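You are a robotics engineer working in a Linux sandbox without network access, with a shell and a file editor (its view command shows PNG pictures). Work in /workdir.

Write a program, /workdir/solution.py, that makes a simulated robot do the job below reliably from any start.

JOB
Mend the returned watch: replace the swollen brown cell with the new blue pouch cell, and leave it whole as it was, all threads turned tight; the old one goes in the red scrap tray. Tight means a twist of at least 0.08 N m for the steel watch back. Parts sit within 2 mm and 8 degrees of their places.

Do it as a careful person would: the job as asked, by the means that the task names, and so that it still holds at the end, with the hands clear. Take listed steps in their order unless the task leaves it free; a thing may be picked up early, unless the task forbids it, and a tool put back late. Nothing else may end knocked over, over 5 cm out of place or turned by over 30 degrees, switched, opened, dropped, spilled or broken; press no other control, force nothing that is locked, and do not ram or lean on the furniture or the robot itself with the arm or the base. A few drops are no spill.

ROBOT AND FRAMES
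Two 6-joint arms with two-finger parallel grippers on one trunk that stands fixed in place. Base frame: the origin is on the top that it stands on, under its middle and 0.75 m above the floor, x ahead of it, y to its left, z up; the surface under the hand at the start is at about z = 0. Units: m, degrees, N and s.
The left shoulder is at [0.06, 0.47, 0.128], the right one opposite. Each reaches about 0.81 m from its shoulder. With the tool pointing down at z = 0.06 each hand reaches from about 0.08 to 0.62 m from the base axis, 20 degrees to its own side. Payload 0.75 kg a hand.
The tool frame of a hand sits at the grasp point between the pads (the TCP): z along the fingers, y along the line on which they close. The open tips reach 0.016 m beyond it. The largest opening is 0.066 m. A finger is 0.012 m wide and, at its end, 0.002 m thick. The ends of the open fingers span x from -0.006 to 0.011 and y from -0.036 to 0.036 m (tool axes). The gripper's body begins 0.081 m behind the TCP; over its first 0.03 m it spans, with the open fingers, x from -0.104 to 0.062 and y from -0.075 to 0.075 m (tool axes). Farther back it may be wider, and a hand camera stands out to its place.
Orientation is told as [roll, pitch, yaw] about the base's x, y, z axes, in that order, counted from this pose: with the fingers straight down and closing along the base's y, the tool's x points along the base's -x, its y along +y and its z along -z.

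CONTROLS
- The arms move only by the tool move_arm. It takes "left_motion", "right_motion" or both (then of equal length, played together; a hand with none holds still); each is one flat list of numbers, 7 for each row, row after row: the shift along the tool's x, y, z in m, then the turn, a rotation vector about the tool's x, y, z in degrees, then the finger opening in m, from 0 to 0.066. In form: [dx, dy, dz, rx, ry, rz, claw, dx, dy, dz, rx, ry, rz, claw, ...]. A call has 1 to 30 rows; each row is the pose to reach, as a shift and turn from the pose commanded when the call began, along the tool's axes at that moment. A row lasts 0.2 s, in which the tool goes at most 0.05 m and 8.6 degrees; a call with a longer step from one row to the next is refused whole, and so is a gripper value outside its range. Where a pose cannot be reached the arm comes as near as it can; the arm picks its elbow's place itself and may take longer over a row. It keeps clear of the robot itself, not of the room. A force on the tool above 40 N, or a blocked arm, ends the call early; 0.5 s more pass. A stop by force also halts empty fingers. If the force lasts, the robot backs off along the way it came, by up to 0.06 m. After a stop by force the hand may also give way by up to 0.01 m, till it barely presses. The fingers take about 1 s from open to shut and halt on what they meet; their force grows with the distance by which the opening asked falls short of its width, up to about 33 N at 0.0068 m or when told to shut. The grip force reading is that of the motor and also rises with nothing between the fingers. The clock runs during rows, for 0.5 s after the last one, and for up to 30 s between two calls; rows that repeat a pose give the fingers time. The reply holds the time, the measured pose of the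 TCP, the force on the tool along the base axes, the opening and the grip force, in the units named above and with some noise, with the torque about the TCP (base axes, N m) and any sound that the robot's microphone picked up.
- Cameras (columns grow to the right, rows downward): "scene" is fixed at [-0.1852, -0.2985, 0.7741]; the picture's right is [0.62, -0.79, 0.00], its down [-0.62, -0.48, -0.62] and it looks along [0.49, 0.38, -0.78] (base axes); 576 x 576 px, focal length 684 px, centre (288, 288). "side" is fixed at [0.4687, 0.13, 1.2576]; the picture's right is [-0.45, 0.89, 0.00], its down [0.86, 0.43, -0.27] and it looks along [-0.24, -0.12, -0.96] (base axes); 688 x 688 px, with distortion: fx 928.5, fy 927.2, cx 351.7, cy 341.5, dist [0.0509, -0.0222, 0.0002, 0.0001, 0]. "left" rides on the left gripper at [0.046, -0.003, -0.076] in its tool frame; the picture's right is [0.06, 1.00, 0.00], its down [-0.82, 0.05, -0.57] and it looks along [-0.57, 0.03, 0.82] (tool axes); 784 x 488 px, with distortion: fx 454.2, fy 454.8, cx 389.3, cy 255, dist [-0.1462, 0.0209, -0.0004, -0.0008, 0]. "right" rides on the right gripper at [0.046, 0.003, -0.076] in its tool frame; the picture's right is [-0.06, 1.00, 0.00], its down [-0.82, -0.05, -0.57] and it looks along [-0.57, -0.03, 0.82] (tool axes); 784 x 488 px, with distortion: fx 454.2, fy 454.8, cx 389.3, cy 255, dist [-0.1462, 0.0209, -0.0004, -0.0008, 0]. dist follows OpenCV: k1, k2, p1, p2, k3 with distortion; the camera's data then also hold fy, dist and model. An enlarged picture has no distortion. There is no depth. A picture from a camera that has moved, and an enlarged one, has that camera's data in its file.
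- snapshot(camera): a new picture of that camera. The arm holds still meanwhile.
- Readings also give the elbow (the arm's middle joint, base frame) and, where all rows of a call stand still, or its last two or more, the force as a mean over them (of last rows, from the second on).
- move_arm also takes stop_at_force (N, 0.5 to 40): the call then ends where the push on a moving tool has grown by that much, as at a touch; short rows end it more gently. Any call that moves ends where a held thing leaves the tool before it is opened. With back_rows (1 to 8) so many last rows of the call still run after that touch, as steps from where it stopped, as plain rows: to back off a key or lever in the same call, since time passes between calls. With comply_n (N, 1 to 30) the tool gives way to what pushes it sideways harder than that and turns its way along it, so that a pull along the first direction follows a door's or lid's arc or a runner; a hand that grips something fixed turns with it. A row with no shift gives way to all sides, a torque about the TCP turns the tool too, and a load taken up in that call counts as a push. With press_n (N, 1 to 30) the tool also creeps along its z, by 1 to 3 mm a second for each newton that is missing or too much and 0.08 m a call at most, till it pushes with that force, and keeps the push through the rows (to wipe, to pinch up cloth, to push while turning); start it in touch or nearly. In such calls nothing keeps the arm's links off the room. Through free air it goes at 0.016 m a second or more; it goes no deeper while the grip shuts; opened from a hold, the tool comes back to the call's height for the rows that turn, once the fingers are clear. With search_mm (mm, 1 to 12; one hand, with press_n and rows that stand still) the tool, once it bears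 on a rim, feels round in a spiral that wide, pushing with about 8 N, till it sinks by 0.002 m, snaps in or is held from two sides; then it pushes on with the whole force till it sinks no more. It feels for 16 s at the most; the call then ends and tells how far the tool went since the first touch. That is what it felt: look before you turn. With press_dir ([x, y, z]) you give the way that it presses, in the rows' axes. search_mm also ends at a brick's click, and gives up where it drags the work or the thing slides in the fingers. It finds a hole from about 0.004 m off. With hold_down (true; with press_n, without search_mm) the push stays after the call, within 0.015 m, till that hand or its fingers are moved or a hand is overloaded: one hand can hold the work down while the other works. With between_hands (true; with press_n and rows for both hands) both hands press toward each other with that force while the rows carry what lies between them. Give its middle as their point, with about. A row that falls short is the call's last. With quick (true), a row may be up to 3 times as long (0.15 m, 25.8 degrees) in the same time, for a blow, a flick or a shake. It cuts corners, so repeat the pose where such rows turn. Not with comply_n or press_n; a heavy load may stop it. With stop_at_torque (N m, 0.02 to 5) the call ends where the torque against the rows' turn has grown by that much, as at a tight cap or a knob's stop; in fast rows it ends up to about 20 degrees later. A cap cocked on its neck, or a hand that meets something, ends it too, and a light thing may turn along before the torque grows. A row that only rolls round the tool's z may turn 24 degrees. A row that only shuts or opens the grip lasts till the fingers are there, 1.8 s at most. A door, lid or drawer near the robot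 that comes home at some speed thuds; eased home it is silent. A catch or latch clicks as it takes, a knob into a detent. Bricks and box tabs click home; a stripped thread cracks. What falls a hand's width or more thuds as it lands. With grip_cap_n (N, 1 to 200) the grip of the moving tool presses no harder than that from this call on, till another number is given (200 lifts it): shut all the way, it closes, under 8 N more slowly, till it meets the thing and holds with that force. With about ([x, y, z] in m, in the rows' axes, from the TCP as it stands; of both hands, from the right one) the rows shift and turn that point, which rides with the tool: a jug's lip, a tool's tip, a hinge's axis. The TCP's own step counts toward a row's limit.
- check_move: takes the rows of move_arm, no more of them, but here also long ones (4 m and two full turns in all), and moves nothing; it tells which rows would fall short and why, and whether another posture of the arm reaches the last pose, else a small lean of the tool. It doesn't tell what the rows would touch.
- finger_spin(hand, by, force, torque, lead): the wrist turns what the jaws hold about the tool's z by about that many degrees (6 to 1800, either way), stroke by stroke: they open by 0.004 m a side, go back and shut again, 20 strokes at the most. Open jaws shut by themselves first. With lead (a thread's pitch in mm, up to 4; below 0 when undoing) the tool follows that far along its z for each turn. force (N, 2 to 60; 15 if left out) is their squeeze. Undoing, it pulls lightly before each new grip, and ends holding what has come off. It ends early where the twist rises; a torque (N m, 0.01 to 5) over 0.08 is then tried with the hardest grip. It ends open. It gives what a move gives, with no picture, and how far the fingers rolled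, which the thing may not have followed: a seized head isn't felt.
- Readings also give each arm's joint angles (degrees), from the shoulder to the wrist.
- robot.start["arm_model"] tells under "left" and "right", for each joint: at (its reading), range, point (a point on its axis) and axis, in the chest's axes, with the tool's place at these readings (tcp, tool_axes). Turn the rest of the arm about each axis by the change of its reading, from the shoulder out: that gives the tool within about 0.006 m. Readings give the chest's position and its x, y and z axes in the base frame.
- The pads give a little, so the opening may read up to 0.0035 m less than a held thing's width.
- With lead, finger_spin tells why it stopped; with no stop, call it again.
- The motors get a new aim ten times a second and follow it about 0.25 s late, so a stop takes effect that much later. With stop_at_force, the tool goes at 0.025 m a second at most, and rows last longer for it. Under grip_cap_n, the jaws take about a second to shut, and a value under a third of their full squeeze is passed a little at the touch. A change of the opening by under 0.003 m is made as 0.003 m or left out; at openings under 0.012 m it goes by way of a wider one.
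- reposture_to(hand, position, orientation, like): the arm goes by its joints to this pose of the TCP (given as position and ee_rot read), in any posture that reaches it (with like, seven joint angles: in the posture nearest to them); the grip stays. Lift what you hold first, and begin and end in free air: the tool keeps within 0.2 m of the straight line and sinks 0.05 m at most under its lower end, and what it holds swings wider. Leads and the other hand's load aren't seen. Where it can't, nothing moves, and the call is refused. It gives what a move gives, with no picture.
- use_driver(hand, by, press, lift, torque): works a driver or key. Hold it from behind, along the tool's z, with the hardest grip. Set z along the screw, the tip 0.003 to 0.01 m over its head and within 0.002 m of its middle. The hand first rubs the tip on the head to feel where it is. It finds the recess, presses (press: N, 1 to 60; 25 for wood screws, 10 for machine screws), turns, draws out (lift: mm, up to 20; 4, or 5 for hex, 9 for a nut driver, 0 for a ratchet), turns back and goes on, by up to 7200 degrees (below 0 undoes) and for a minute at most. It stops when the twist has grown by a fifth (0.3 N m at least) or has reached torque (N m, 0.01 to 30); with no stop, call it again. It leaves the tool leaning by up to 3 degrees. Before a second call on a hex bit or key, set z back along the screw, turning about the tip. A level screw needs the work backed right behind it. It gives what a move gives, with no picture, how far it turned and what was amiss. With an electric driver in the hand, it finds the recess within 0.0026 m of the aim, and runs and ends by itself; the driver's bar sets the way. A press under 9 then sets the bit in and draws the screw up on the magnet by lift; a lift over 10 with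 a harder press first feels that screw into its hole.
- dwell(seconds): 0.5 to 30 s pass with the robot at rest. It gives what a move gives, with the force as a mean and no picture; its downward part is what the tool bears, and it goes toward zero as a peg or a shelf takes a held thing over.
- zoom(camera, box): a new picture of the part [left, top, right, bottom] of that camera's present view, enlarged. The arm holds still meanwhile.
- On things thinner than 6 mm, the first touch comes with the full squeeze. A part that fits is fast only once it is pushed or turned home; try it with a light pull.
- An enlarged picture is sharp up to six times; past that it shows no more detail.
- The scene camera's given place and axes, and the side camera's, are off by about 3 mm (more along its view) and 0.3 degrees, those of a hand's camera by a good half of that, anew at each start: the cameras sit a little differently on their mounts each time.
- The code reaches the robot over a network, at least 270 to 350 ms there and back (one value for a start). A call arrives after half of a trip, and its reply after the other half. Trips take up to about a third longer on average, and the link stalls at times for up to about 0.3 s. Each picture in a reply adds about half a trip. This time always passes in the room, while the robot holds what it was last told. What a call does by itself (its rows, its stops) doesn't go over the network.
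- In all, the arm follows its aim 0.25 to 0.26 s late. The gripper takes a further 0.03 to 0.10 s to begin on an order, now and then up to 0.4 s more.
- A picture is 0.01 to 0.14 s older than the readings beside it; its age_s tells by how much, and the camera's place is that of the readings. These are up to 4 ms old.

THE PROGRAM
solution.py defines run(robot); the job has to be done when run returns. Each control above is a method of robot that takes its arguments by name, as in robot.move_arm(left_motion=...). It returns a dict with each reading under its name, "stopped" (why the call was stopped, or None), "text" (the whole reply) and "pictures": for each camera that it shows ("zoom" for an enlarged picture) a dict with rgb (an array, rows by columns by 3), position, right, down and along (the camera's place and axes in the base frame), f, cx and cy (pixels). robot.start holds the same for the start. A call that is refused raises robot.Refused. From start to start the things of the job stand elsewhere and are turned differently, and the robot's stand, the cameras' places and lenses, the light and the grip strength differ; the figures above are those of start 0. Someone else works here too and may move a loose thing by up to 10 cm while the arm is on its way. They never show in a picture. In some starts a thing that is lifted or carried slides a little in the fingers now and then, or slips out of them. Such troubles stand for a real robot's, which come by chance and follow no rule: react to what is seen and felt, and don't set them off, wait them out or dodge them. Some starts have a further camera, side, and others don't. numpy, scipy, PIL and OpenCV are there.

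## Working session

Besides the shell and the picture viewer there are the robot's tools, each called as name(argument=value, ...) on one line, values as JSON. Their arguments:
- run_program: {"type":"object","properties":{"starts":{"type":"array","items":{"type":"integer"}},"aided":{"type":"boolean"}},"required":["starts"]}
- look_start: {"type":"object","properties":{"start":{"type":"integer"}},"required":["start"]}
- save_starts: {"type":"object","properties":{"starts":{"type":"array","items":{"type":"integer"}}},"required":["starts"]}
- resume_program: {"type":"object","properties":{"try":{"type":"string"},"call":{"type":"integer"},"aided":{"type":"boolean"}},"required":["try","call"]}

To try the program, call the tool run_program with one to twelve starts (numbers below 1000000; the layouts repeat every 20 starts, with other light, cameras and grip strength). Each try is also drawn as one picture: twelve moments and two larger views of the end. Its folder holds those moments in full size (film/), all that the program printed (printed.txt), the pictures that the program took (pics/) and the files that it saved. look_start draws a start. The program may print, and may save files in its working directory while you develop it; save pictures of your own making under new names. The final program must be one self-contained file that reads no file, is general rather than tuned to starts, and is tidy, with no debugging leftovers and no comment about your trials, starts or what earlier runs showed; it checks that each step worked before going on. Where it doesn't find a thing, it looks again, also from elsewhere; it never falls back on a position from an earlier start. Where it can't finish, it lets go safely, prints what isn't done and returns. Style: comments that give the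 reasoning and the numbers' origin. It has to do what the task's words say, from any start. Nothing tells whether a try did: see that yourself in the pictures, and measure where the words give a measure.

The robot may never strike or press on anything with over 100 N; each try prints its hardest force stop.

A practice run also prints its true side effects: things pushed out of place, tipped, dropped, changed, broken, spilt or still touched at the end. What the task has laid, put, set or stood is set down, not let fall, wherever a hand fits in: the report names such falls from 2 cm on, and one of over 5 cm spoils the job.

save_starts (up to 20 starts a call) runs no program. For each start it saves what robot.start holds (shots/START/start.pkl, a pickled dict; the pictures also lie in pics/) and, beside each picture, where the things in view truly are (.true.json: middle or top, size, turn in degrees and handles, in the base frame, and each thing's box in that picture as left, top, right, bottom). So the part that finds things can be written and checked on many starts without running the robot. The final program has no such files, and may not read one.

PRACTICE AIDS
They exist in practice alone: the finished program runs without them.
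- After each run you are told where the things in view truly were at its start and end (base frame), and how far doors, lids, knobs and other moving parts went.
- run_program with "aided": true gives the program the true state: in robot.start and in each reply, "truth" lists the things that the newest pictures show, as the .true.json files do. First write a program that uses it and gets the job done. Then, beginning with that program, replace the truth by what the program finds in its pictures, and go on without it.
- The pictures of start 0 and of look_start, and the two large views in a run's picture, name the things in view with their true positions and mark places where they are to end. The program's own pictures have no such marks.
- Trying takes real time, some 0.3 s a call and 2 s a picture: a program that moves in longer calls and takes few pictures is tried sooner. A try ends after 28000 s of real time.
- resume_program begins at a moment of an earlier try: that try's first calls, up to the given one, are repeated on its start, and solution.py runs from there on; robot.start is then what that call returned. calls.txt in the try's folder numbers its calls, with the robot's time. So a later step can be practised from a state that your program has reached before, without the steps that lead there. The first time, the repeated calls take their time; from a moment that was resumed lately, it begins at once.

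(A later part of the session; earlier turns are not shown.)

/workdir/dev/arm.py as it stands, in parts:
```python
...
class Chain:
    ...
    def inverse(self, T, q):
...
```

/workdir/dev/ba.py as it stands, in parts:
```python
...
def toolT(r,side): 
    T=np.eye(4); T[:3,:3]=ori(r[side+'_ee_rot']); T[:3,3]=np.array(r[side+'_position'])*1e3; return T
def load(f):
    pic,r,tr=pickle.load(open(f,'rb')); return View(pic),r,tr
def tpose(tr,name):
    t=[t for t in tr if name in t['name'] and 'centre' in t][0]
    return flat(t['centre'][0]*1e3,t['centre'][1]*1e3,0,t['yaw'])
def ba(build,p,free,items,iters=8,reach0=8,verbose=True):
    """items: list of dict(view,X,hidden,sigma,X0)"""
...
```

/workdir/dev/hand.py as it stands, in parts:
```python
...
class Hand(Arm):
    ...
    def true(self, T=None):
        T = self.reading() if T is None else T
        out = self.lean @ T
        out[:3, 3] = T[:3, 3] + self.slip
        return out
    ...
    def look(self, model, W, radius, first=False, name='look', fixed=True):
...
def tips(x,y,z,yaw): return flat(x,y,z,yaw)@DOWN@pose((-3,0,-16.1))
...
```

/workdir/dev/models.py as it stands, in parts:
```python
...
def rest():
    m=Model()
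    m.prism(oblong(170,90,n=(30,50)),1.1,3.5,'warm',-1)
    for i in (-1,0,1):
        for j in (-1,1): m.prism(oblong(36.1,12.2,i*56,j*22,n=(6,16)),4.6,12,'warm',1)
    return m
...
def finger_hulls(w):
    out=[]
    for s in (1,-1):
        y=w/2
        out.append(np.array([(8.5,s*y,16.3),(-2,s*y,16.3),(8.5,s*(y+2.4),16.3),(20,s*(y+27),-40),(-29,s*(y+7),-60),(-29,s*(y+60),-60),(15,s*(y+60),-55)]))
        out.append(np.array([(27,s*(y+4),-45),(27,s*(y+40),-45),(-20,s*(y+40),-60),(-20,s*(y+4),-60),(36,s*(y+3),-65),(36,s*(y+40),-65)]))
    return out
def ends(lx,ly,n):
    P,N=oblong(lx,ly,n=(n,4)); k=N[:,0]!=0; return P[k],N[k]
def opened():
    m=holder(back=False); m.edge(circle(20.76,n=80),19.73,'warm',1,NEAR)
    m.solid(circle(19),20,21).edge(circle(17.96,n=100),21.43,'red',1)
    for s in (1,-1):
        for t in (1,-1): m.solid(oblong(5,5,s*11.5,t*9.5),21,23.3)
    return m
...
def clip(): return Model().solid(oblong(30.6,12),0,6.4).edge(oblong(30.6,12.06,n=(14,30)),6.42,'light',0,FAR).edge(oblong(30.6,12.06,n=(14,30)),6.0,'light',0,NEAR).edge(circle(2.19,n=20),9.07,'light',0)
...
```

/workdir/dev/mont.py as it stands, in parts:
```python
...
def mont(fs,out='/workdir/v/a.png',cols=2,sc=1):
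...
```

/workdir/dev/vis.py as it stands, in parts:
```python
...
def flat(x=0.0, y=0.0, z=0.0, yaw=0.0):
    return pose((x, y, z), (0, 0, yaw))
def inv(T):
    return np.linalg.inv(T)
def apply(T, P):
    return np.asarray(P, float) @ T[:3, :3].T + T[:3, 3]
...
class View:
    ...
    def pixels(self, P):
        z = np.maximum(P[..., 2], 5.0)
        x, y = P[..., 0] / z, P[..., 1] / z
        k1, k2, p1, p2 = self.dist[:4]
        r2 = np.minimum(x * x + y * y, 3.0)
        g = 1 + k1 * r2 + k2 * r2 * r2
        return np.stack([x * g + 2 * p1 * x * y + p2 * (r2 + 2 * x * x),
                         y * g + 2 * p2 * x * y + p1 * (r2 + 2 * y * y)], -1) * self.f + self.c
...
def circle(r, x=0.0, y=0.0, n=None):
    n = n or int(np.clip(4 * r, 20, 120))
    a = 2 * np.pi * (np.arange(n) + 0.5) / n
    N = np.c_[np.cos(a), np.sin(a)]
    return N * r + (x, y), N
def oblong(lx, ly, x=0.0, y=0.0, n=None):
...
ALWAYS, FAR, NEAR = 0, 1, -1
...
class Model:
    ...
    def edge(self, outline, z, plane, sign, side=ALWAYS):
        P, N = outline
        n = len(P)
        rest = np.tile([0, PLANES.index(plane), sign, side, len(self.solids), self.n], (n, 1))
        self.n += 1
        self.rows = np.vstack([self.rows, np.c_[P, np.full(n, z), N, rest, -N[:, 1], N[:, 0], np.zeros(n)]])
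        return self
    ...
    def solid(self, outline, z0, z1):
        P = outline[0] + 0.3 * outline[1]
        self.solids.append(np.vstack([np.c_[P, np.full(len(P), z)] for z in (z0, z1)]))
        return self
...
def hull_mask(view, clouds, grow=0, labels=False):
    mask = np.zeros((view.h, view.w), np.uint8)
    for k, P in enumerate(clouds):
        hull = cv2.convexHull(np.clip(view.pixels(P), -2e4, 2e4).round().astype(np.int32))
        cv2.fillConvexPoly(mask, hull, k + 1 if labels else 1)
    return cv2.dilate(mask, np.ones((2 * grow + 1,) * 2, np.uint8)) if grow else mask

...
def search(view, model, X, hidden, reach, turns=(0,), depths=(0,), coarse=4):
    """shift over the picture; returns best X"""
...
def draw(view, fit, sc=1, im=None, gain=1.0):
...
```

run_program(starts=[1,9,11], aided=true)

```text
start 1: the program ran to its end; ended at 21 s after 38 calls; force stops 0; side effects: none; picture: runs/023_start1/film.png
truly, at the start (base frame, m): blue pouch cell middle [0.088, -0.113, 0.015], turned -75.0 degrees; round watch case middle [0.17, 0.03, 0.019], turned -90.0 degrees; steel watch back middle [0.17, 0.03, 0.026], turned -90.0 degrees; red scrap tray top [0.166, 0.228, 0.004], turned -101.0 degrees; repair leaflet middle [0.408, 0.141, 0.133], turned -96.0 degrees; small blue parts rest middle [0.124, -0.162, 0.006], turned -75.0 degrees; red scrap tray middle [0.166, 0.228, 0.013], turned -101.0 degrees
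truly, at the end (base frame, m): blue pouch cell middle [0.088, -0.113, 0.015], turned -75.0 degrees; round watch case middle [0.17, 0.03, 0.019], turned -90.0 degrees; steel watch back middle [0.17, 0.03, 0.026], turned -90.0 degrees; red scrap tray top [0.166, 0.228, 0.004], turned -101.0 degrees; red scrap tray middle [0.166, 0.228, 0.013], turned -101.0 degrees; small blue parts rest middle [0.124, -0.162, 0.006], turned -75.0 degrees; repair leaflet middle [0.408, 0.141, 0.133], turned -96.0 degrees
{'stopped': None, 'text': 'every row is in reach', 'every row is in reach': '', 'pictures': {}}
right watch [170.  30.] bad []
right cell [  88. -113.] bad []
left watch [170.  30.] bad []
left tray [166. 228.] bad []

start 9: the program ran to its end; ended at 21 s after 38 calls; force stops 0; side effects: none; picture: runs/023_start9/film.png
truly, at the start (base frame, m): blue pouch cell middle [0.13, -0.117, 0.015], turned -100.0 degrees; round watch case middle [0.12, 0.03, 0.019], turned -90.0 degrees; steel watch back middle [0.12, 0.03, 0.026], turned -90.0 degrees; red scrap tray top [0.012, 0.196, 0.004], turned -61.0 degrees; repair leaflet middle [0.362, -0.003, 0.133], turned -77.0 degrees; small blue parts rest middle [0.143, -0.176, 0.006], turned -100.0 degrees; red scrap tray middle [0.012, 0.196, 0.013], turned -61.0 degrees
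truly, at the end (base frame, m): blue pouch cell middle [0.13, -0.117, 0.015], turned -100.0 degrees; round watch case middle [0.12, 0.03, 0.019], turned -90.0 degrees; steel watch back middle [0.12, 0.03, 0.026], turned -90.0 degrees; red scrap tray top [0.012, 0.196, 0.004], turned -61.0 degrees; small blue parts rest middle [0.143, -0.176, 0.006], turned -100.0 degrees; red scrap tray middle [0.012, 0.196, 0.013], turned -61.0 degrees; repair leaflet middle [0.362, -0.003, 0.133], turned -77.0 degrees
{'stopped': None, 'text': 'every row is in reach', 'every row is in reach': '', 'pictures': {}}
right watch [120.  30.] bad []
right cell [ 130. -117.] bad []
left watch [120.  30.] bad []
{'stopped': None, 'text': 'left hand would fall short: row 1, 2 (row 1: joint 6 at its end (1 is at the shoulder); short by 0.029 m and 11.0 degrees; another posture of the arm reaches the last pose)', 'left hand would fall short': 'row 1, 2 (row 1: joint 6 at its end (1 is at the shoulder); short by 0.029 m and 11.0 degrees; another posture of the arm reaches the last pose)', 'pictures': {}}
left tray [ 12. 196.] bad [90]

start 11: the program ran to its end; ended at 19 s after 38 calls; force stops 0; side effects: none; picture: runs/023_start11/film.png
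truly, at the start (base frame, m): blue pouch cell middle [0.087, -0.097, 0.015], turned -97.0 degrees; round watch case middle [0.22, -0.07, 0.019], turned -90.0 degrees; steel watch back middle [0.22, -0.07, 0.026], turned -90.0 degrees; red scrap tray top [0.131, 0.067, 0.004], turned -78.0 degrees; repair leaflet middle [0.429, -0.082, 0.133], turned -95.0 degrees; red scrap tray middle [0.131, 0.067, 0.013], turned -78.0 degrees; small blue parts rest middle [0.102, -0.155, 0.006], turned -97.0 degrees
truly, at the end (base frame, m): blue pouch cell middle [0.087, -0.097, 0.015], turned -97.0 degrees; round watch case middle [0.22, -0.07, 0.019], turned -90.0 degrees; steel watch back middle [0.22, -0.07, 0.026], turned -90.0 degrees; red scrap tray top [0.131, 0.067, 0.004], turned -78.0 degrees; small blue parts rest middle [0.102, -0.155, 0.006], turned -97.0 degrees; red scrap tray middle [0.131, 0.067, 0.013], turned -78.0 degrees; repair leaflet middle [0.429, -0.082, 0.133], turned -95.0 degrees
{'stopped': None, 'text': 'every row is in reach', 'every row is in reach': '', 'pictures': {}}
right watch [220. -70.] bad []
right cell [ 87. -97.] bad []
{'stopped': None, 'text': 'left hand would fall short: row 1, 2 (row 1: the arm is stretched; short by 0.025 m and 8.0 degrees; another posture of the arm reaches the last pose)', 'left hand would fall short': 'row 1, 2 (row 1: the arm is stretched; short by 0.025 m and 8.0 degrees; another posture of the arm reaches the last pose)', 'pictures': {}}
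left watch [220. -70.] bad [-150, -120, -90, -60, -30, 0, 30, 60, 90]
left tray [131.  67.] bad []
```

```bash
cd /workdir/dev; cat > t8.py <<'E'
from ba import *; from arm import *; from hand import tips
np.set_printoptions(precision=0,suppress=True,linewidth=150)
st=pickle.load(open('../shots/0/start.pkl','rb')); K=Chain(st['arm_model']['left'],st['chest position'])
for w in ((270,-20),(120,-70),(170,-70),(220,-70),(270,-70),(320,-70)):
    print(w,round(np.hypot(w[0]-60,w[1]-470)),*[K.inverse(tips(*w,z,-90),K.q0)[[1,2]] for z in (23,45,70,100)])
ims=[]
for s,cam in ((9,'side'),(3,'side'),(9,'scene')):
    st=pickle.load(open(f'../shots/{s}/start.pkl','rb')); v=View(st['pictures'][cam]); im=v.rgb.copy()
    im=np.clip(im*1.6,0,255).astype(np.uint8)
    T=toolT(st,'right'); box=apply(T,[(-104,-75,-96),(62,-75,-96),(62,75,-96),(-104,75,-96)]); cv2.polylines(im,[v.pixels(apply(inv(v.T),box)).astype(np.int32)],True,(0,255,0))
    for z in (0,100,200,300): cv2.polylines(im,[v.pixels(apply(inv(v.T),np.c_[circle(25)[0],np.full(100,z)])).astype(np.int32)],True,(255,255,0))
    ims.append(im)
mont(ims,cols=3)
E
python3 t8.py
```

```text
(270, -20) 533 [42. 62.] [41. 60.] [40. 57.] [39. 52.]
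(120, -70) 543 [45. 57.] [44. 55.] [43. 52.] [43. 46.]
(170, -70) 551 [47. 53.] [46. 51.] [45. 47.] [45. 41.]
(220, -70) 563 [50. 47.] [49. 44.] [49. 39.] [51. 31.]
(270, -70) 579 [56. 35.] [56. 30.] [58. 22.] [62.  9.]
(320, -70) 599 [77. -7.] [64. 16.] [64. 11.] [66.  3.]
```

View /workdir/v/a.png

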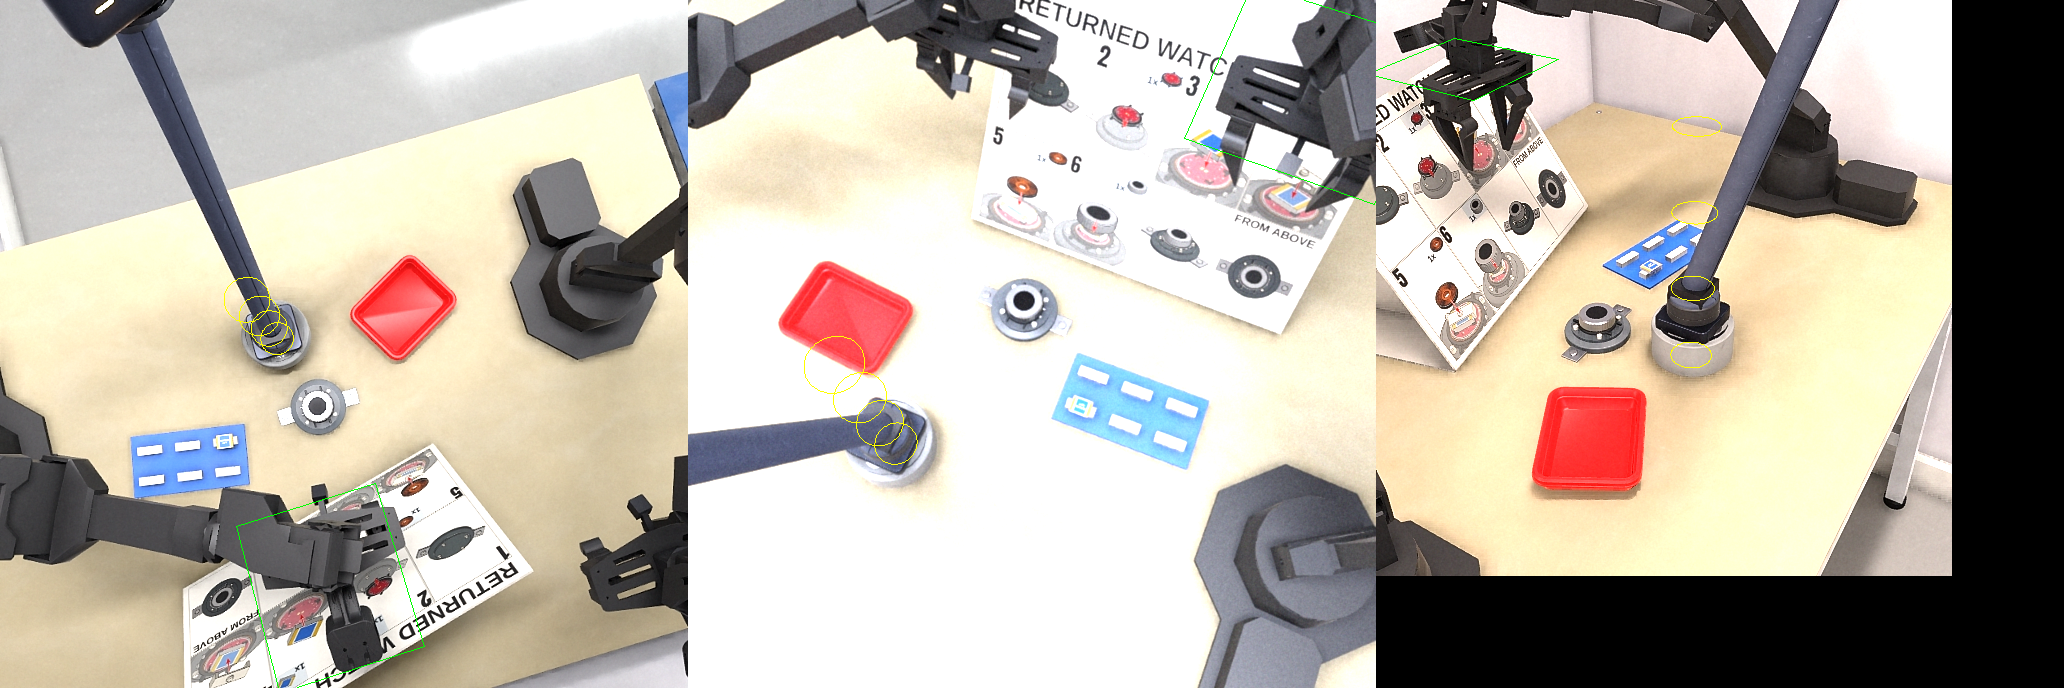

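```bash
cd /workdir/dev; cat > t9.py <<'E'
from ba import *; from models import *
np.set_printoptions(precision=2,suppress=True,linewidth=150)
def rounded(lx,ly,r):
    P,N=oblong(lx,ly,n=(20,28)); k=(np.abs(P[:,0])<lx/2-16)|(np.abs(P[:,1])<ly/2-16); return P[k],N[k]
def tray(p):
    o=rounded(p['lx'],p['ly'],0)
    return Model().solid(oblong(130,100),0,26).edge(o,p['z1'],'red',1,FAR).edge(o,p['z0'],'red',1,NEAR)
items=[]
for s in (0,1,2,3,4,5,8,9,10,12,14,15):
    st=pickle.load(open(f'../shots/{s}/start.pkl','rb'))
    import json
    for cam in ('scene','side'):
        tr=json.load(open(f'../shots/{s}/pics/000_{cam}.true.json'))['things']
        try: W=tpose(tr,'tray')
        except: continue
        v=View(st['pictures'][cam]); X0=inv(v.T)@W
        items.append(dict(view=v,X=search(v,tray(dict(lx=140,ly=110,z1=26,z0=24)),X0,None,12,coarse=1),X0=X0,sigma=[5,5,3,.3,.3,.3]))
for n in ('025_tray0','026_tray1','027_tray2','028_tray3'):
    v,r,tr=load(f'../runs/013_start14/{n}.pkl'); X0=inv(r['cam'])@flat(201,159,0,-68)
    hid=hull_mask(v,[apply(inv(r['mount']),h) for h in finger_hulls(1e3*r['left_grip_width'])],3)
    items.append(dict(view=v,X=X0,X0=X0,sigma=[3,3,1,.5,.5,1],hidden=hid))
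p=ba(tray,dict(lx=140,ly=110,z1=26,z0=24),['lx','ly','z1','z0'],items,8,6)
ims=[draw(o['view'],o['fit']) for o in (items[2],items[-3])]
def build(p,kind):
    if kind=='rest': m=rest(); x,y,z=-56+p['dx'],-22+p['dy'],12
    else: m=opened(); x,y,z=p['wx'],p['wy'],21.43
    P,N=ends(p['yx'],16,18)
    return m.solid(oblong(24,20,x,y),z,z+5).edge(oblong(p['bx'],p['by'],x,y,n=(20,18)),z+p['h'],'warm',-1).edge((P+(x,y),N),z+p['h'],'warm',-1)
items=[]
for f,kind in [('015_start14/011_look','w'),('015_start14/012_blue','w'),('015_start14/002_look','rest'),('015_start14/003_blue','rest'),('015_start14/001_look','rest')]+[('016_start14/'+f[-12:-4],'w') for f in sorted(glob.glob('../runs/016_start14/*look.pkl'))[:1]]:
    v,r,tr=load(f'../runs/{f}.pkl'); X0=inv(r['cam'])@(flat(149,-238,0,-98) if kind=='rest' else flat(270,-20,0,-90))
    hid=hull_mask(v,[apply(inv(r['mount']),h) for h in finger_hulls(1e3*r['right_grip_width'])],3)
    P0=dict(dx=0,dy=0,wx=0,wy=0,bx=14.24,by=16.62,yx=17.3,h=5)
    items.append(dict(view=v,X=search(v,build(P0,kind),X0,hid,60),X0=X0,sigma=[3,3,3,1,1,1],hidden=hid,args=(kind,)))
ba(build,P0,list(P0),items,8,8); ba(build,P0,list(P0)[:-1],items,8,5)
mont(ims+[draw(o['view'],o['fit']) for o in items[1:5]])
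E
python3 t9.py
```

```text
share 0.91 min 0.48 lx=139.21(0.38), ly=109.20(0.34), z1=22.16(0.70), z0=18.19(0.85)
share 0.92 min 0.78 dx=-0.08(0.11), dy=-0.01(0.08), wx=-0.33(0.09), wy=0.32(0.04), bx=14.34(0.05), by=16.77(0.05), yx=17.30(0.06), h=4.90(0.19)
share 0.92 min 0.78 dx=-0.04(0.08), dy=-0.01(0.08), wx=-0.29(0.03), wy=0.31(0.04), bx=14.32(0.04), by=16.76(0.04), yx=17.28(0.04)
```

View /workdir/v/a.png

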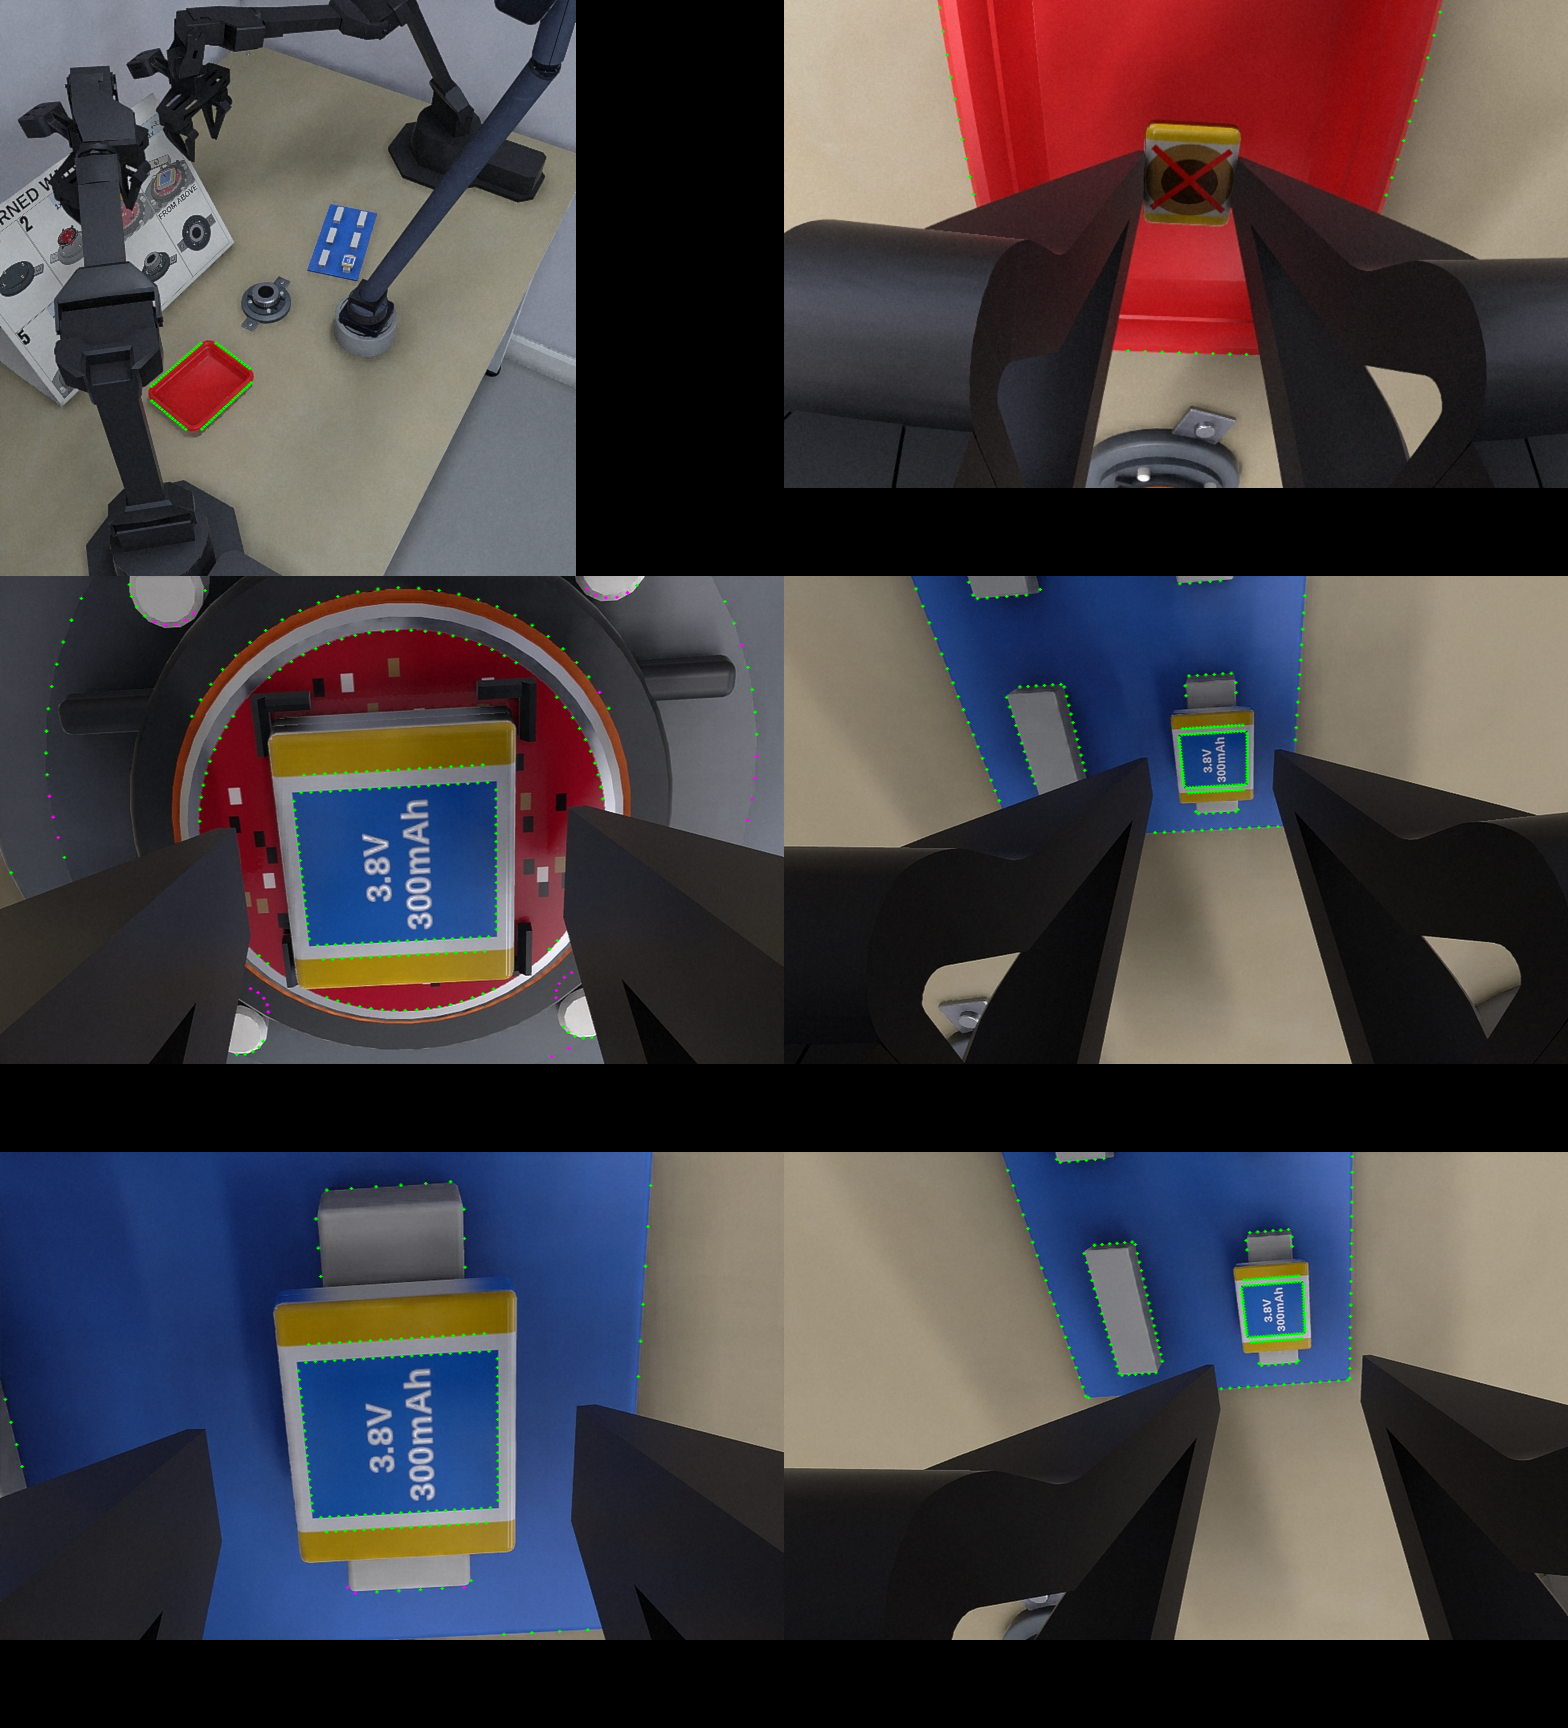

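```bash
cd /workdir; ls; ls dev; wc -l dev/*.py; cat dev/vis.py
```

```text
dev
pics
runs
shots
solution.py
start0
v
__pycache__
an1.py
an2.py
an3.py
an4.py
arm.py
ba.py
hand.py
kin.py
lib0.py
models.py
mont.py
ortho.py
ortho2.py
plot.py
t1.py
t2.py
t3.py
t4.py
t4b.py
t5.py
t6.py
t7.py
t8.py
t9.py
vis.py
   22 dev/an1.py
   25 dev/an2.py
   14 dev/an3.py
   10 dev/an4.py
  132 dev/arm.py
   35 dev/ba.py
  122 dev/hand.py
   23 dev/kin.py
   56 dev/lib0.py
   46 dev/models.py
   18 dev/mont.py
   15 dev/ortho.py
   13 dev/ortho2.py
   23 dev/plot.py
   30 dev/t1.py
   24 dev/t2.py
   27 dev/t3.py
   29 dev/t4.py
   32 dev/t4b.py
   29 dev/t5.py
   36 dev/t6.py
   10 dev/t7.py
   13 dev/t8.py
   36 dev/t9.py
  224 dev/vis.py
 1044 total
import cv2
import numpy as np
from scipy.ndimage import gaussian_filter1d
from scipy.spatial.transform import Rotation

def pose(xyz=(0, 0, 0), turn=(0, 0, 0)):
    T = np.eye(4)
    T[:3, :3] = Rotation.from_rotvec(turn, degrees=True).as_matrix()
    T[:3, 3] = xyz
    return T
def flat(x=0.0, y=0.0, z=0.0, yaw=0.0):
    return pose((x, y, z), (0, 0, yaw))
def inv(T):
    return np.linalg.inv(T)
def apply(T, P):
    return np.asarray(P, float) @ T[:3, :3].T + T[:3, 3]
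def turn_of(T):
    return Rotation.from_matrix(T[:3, :3]).as_rotvec(degrees=True)
def yaw_of(T):
    return np.degrees(np.arctan2(T[1, 0], T[0, 0]))
def tilt_of(T):
    return np.degrees(np.arccos(np.clip(T[2, 2], -1, 1)))

class View:
    def __init__(self, pic):
        self.rgb = pic['rgb']
        self.h, self.w = self.rgb.shape[:2]
        self.f = np.array([pic['f'], pic.get('fy', pic['f'])])
        self.c = np.array([pic['cx'], pic['cy']]) - 0.5
        self.dist = np.asarray(pic.get('dist', np.zeros(5)), float)
        self.T = np.eye(4)
        self.T[:3, :3] = Rotation.from_matrix(np.c_[pic['right'], pic['down'], pic['along']]).as_matrix()
        self.T[:3, 3] = 1e3 * np.asarray(pic['position'])
        self.planes = {}
    def pixels(self, P):
        z = np.maximum(P[..., 2], 5.0)
        x, y = P[..., 0] / z, P[..., 1] / z
        k1, k2, p1, p2 = self.dist[:4]
        r2 = np.minimum(x * x + y * y, 3.0)
        g = 1 + k1 * r2 + k2 * r2 * r2
        return np.stack([x * g + 2 * p1 * x * y + p2 * (r2 + 2 * x * x),
                         y * g + 2 * p2 * x * y + p1 * (r2 + 2 * y * y)], -1) * self.f + self.c
    def rays(self, uv):
        K = np.array([[self.f[0], 0, self.c[0]], [0, self.f[1], self.c[1]], [0, 0, 1]])
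        xy = cv2.undistortPoints(np.asarray(uv, float).reshape(-1, 1, 2), K, self.dist).reshape(-1, 2)
        return np.c_[xy, np.ones(len(xy))]
    def plane(self, name):
        if name not in self.planes:
            im = cv2.GaussianBlur(self.rgb.astype(np.float32), (0, 0), 0.7)
            r, g, b = im[..., 0], im[..., 1], im[..., 2]
            s = r + g + b + 30
            self.planes[name] = {'light': lambda: s / 3, 'warm': lambda: 4 * (r - b) / s,
                                 'red': lambda: 4 * (r - g) / s, 'yellow': lambda: 4 * (g - b) / s}[name]()
        return self.planes[name]

def circle(r, x=0.0, y=0.0, n=None):
    n = n or int(np.clip(4 * r, 20, 120))
    a = 2 * np.pi * (np.arange(n) + 0.5) / n
    N = np.c_[np.cos(a), np.sin(a)]
    return N * r + (x, y), N
def oblong(lx, ly, x=0.0, y=0.0, n=None):
    P, N = [], []
    for k, (along, across) in enumerate(((ly, lx), (lx, ly))):
        m = n[k] if n else int(np.clip(along / 1.2, 4, 40))
        for sign in (1, -1):
            t = np.linspace(-1, 1, m) * (along / 2 - min(0.7, along / 5))
            side = np.c_[np.full(m, sign * across / 2), t]
            P.append(side[:, ::-1] if k else side)
            N.append(np.tile((0, sign) if k else (sign, 0), (m, 1)))
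    return np.vstack(P) + (x, y), np.vstack(N).astype(float)

ALWAYS, FAR, NEAR = 0, 1, -1
PLANES = ['light', 'warm', 'red', 'yellow']
class Model:
    def __init__(self):
        self.rows = np.zeros((0, 14))
        self.solids = []
        self.n = 0
    def edge(self, outline, z, plane, sign, side=ALWAYS):
        P, N = outline
        n = len(P)
        rest = np.tile([0, PLANES.index(plane), sign, side, len(self.solids), self.n], (n, 1))
        self.n += 1
        self.rows = np.vstack([self.rows, np.c_[P, np.full(n, z), N, rest, -N[:, 1], N[:, 0], np.zeros(n)]])
        return self
    def line(self, a, b, outward, n, plane, sign):
        a, b = np.array(a, float), np.array(b, float)
        P = a + np.linspace(0.08, 0.92, n)[:, None] * (b - a)
        rest = np.r_[outward, PLANES.index(plane), sign, ALWAYS, len(self.solids), self.n, (b - a) / np.linalg.norm(b - a)]
        self.n += 1
        self.rows = np.vstack([self.rows, np.c_[P, np.tile(rest, (n, 1))]])
        return self
    def solid(self, outline, z0, z1):
        P = outline[0] + 0.3 * outline[1]
        self.solids.append(np.vstack([np.c_[P, np.full(len(P), z)] for z in (z0, z1)]))
        return self
    def prism(self, outline, z0, z1, plane, sign, foot=True):
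        self.solid(outline, z0, z1).edge(outline, z1, plane, sign, FAR)
        return self.edge(outline, z0, plane, sign, NEAR) if foot else self

def hull_mask(view, clouds, grow=0, labels=False):
    mask = np.zeros((view.h, view.w), np.uint8)
    for k, P in enumerate(clouds):
        hull = cv2.convexHull(np.clip(view.pixels(P), -2e4, 2e4).round().astype(np.int32))
        cv2.fillConvexPoly(mask, hull, k + 1 if labels else 1)
    return cv2.dilate(mask, np.ones((2 * grow + 1,) * 2, np.uint8)) if grow else mask

def seen_edges(view, model, X, hidden):
    """X: object in camera"""
    rows = model.rows
    P, N = rows[:, :3], rows[:, 3:6]
    facing = ((inv(X)[:3, 3] - P) * N).sum(1)
    keep = rows[:, 8] * facing <= 0
    Pc = apply(X, P)
    uv = view.pixels(Pc)
    keep &= (uv > 4).all(1) & (uv < (view.w - 5, view.h - 5)).all(1) & (Pc[:, 2] > 20)
    col, row = np.clip(uv.round().astype(int), 0, (view.w - 1, view.h - 1)).T
    cover = hull_mask(view, [apply(X, s) for s in model.solids], 2, True)
    keep &= cover[row, col] <= rows[:, 9]
    if hidden is not None:
        keep &= hidden[row, col] == 0
    rows, uv = rows[keep], uv[keep]
    P, N = rows[:, :3], rows[:, 3:6]
    t = view.pixels(apply(X, P + 0.1 * rows[:, 11:14])) - uv
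    n = np.c_[t[:, 1], -t[:, 0]] / (np.linalg.norm(t, axis=1, keepdims=True) + 1e-9)
    n *= np.sign(((view.pixels(apply(X, P + 0.1 * N)) - uv) * n).sum(1, keepdims=True))
    return rows, uv, n, np.flatnonzero(keep)

def find_edges(view, rows, uv, n, reach):
    s = np.arange(-reach - 3, reach + 3.01, 0.5)
    t = np.c_[-n[:, 1], n[:, 0]]
    slope = np.zeros((len(rows), len(s)))
    for k in np.unique(rows[:, 6]).astype(int):
        m = rows[:, 6] == k
        profile = 0
        for side in (-1.5, 0, 1.5):
            xy = ((uv[m] + side * t[m])[:, None] + s[:, None] * n[m][:, None]).astype(np.float32)
            profile = profile + cv2.remap(view.plane(PLANES[k]), xy[..., 0], xy[..., 1], cv2.INTER_LINEAR, borderMode=cv2.BORDER_REPLICATE) / 3
        g = -2 * gaussian_filter1d(profile, 1.6, axis=1, order=1, mode='nearest')
        if k == 0:
            g /= gaussian_filter1d(profile, 12, axis=1, mode='nearest') + 10
        slope[m] = g
    slope = np.where(rows[:, 7:8] == 0, np.abs(slope), slope * rows[:, 7:8])
    peak = np.zeros_like(slope, bool)
    peak[:, 5:-5] = (slope[:, 5:-5] >= slope[:, 4:-6]) & (slope[:, 5:-5] > slope[:, 6:-4])
    score = np.where(peak, np.sqrt(np.maximum(slope, 0)) * np.exp(-0.5 * (s / reach) ** 2), 0)
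    i = np.clip(score.argmax(1), 1, len(s) - 2)
    j = np.arange(len(rows))
    a, b, c = slope[j, i - 1], slope[j, i], slope[j, i + 1]
    shift = s[i] + 0.25 * np.clip((a - c) / np.minimum(a - 2 * b + c, -1e-9), -1, 1)
    return shift, np.where(score[j, i] > 0, b, 0)

class Fit:
    def __init__(self, X, share=0.0, count=0, spread=None):
        self.X, self.share, self.count, self.spread = X, share, count, spread

def refine(view, model, X0, sigma, hidden=None, reaches=(12, 8, 5, 3, 2.5), start=None):
    X = X0 if start is None else start
    sigma = np.asarray(sigma, float)
    for reach in reaches:
        rows, uv, n, idx = seen_edges(view, model, X, hidden)
        if len(rows) < 8:
            return Fit(X, spread=sigma)
        shift, strength = find_edges(view, rows, uv, n, reach)
        goal = uv + shift[:, None] * n
        trust = np.clip((strength - 0.015) / 0.04, 0, 1)
        P = rows[:, :3]
        for scale in (reach / 2, reach / 4, reach / 6 + 0.2):
            now = view.pixels(apply(X, P))
            J = np.stack([((view.pixels(apply(X @ pose(d[:3], d[3:]), P)) - now) * n).sum(1) / 0.01 for d in 0.01 * np.eye(6)], 1)
            res = ((goal - now) * n).sum(1)
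            w = trust / (1 + (res / scale) ** 2) ** 2 / 4
            D = inv(X0) @ X
            H = J.T @ (J * w[:, None]) + np.diag(sigma ** -2)
            step = np.linalg.solve(H, J.T @ (w * res) - np.r_[D[:3, 3], turn_of(D)] / sigma ** 2)
            X = X @ pose(step[:3], step[3:])
    res = ((goal - view.pixels(apply(X, P))) * n).sum(1)
    good = (np.abs(res) < 1.5) & (trust > 0.3)
    fit = Fit(X, good.mean(), good.sum(), np.sqrt(np.diag(np.linalg.inv(H))))
    fit.dbg = (rows, goal, n, good, res, trust, idx)
    return fit

def search(view, model, X, hidden, reach, turns=(0,), depths=(0,), coarse=4):
    """shift over the picture; returns best X"""
    grads = {}
    for k in np.unique(model.rows[:, 6]).astype(int):
        im = view.plane(PLANES[k])
        im = cv2.resize(np.log(im) if k == 0 else im, None, fx=1 / coarse, fy=1 / coarse, interpolation=cv2.INTER_AREA)
        im = cv2.GaussianBlur(im, (0, 0), 0.8)
        g = np.stack([cv2.Sobel(im, cv2.CV_32F, 1, 0), cv2.Sobel(im, cv2.CV_32F, 0, 1)], -1) / 8
        g /= np.linalg.norm(g, axis=2, keepdims=True) + 0.04
        if hidden is not None:
            g[cv2.resize(hidden, g.shape[1::-1], interpolation=cv2.INTER_NEAREST) > 0] = 0
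        r = int(reach / coarse) + 1
        grads[k] = np.pad(g, ((r, r + 1), (r, r + 1), (0, 0)))
    best = (-np.inf, X)
    for turn in turns:
        for depth in depths:
            Y = X @ flat(yaw=turn)
            Y[:3, 3] *= 1 + depth / np.linalg.norm(Y[:3, 3])
            rows, uv, n, _ = seen_edges(view, model, Y, None)
            if len(rows) < 8:
                continue
            total = np.zeros((2 * r + 1, 2 * r + 1), np.float32)
            for row, (u, v), d in zip(rows, (uv / coarse).astype(int), n.astype(np.float32)):
                e = grads[int(row[6])][v:v + 2 * r + 1, u:u + 2 * r + 1] @ d
                total += np.maximum(-row[7] * e, 0) ** 2 if row[7] else 0.7 * e * e
            v, u = np.unravel_index(total.argmax(), total.shape)
            score = total[v, u] / (len(rows) + 10)
            if score > best[0]:
                mid = uv.mean(0)
                a, b = view.rays([mid, mid + coarse * np.array([u - r, v - r])])
                Y[:3, 3] += (b - a) * apply(Y, rows[:, :3]).mean(0)[2]
                best = (score, Y)
    return best[1]

def draw(view, fit, sc=1, im=None, gain=1.0):
    if im is None:
        im = cv2.resize(np.clip(view.rgb*gain,0,255).astype(np.uint8), None, fx=sc, fy=sc, interpolation=cv2.INTER_CUBIC)
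    if hasattr(fit, 'dbg'):
        rows, goal, n, good = fit.dbg[:4]
        for u, g in zip(view.pixels(apply(fit.X, rows[:, :3])), good):
            cv2.circle(im, tuple((((u + 0.5) * sc - 0.5) * 16).astype(int)), 16, (0, 255, 0) if g else (255, 0, 255), -1, cv2.LINE_AA, 4)
    return im
```

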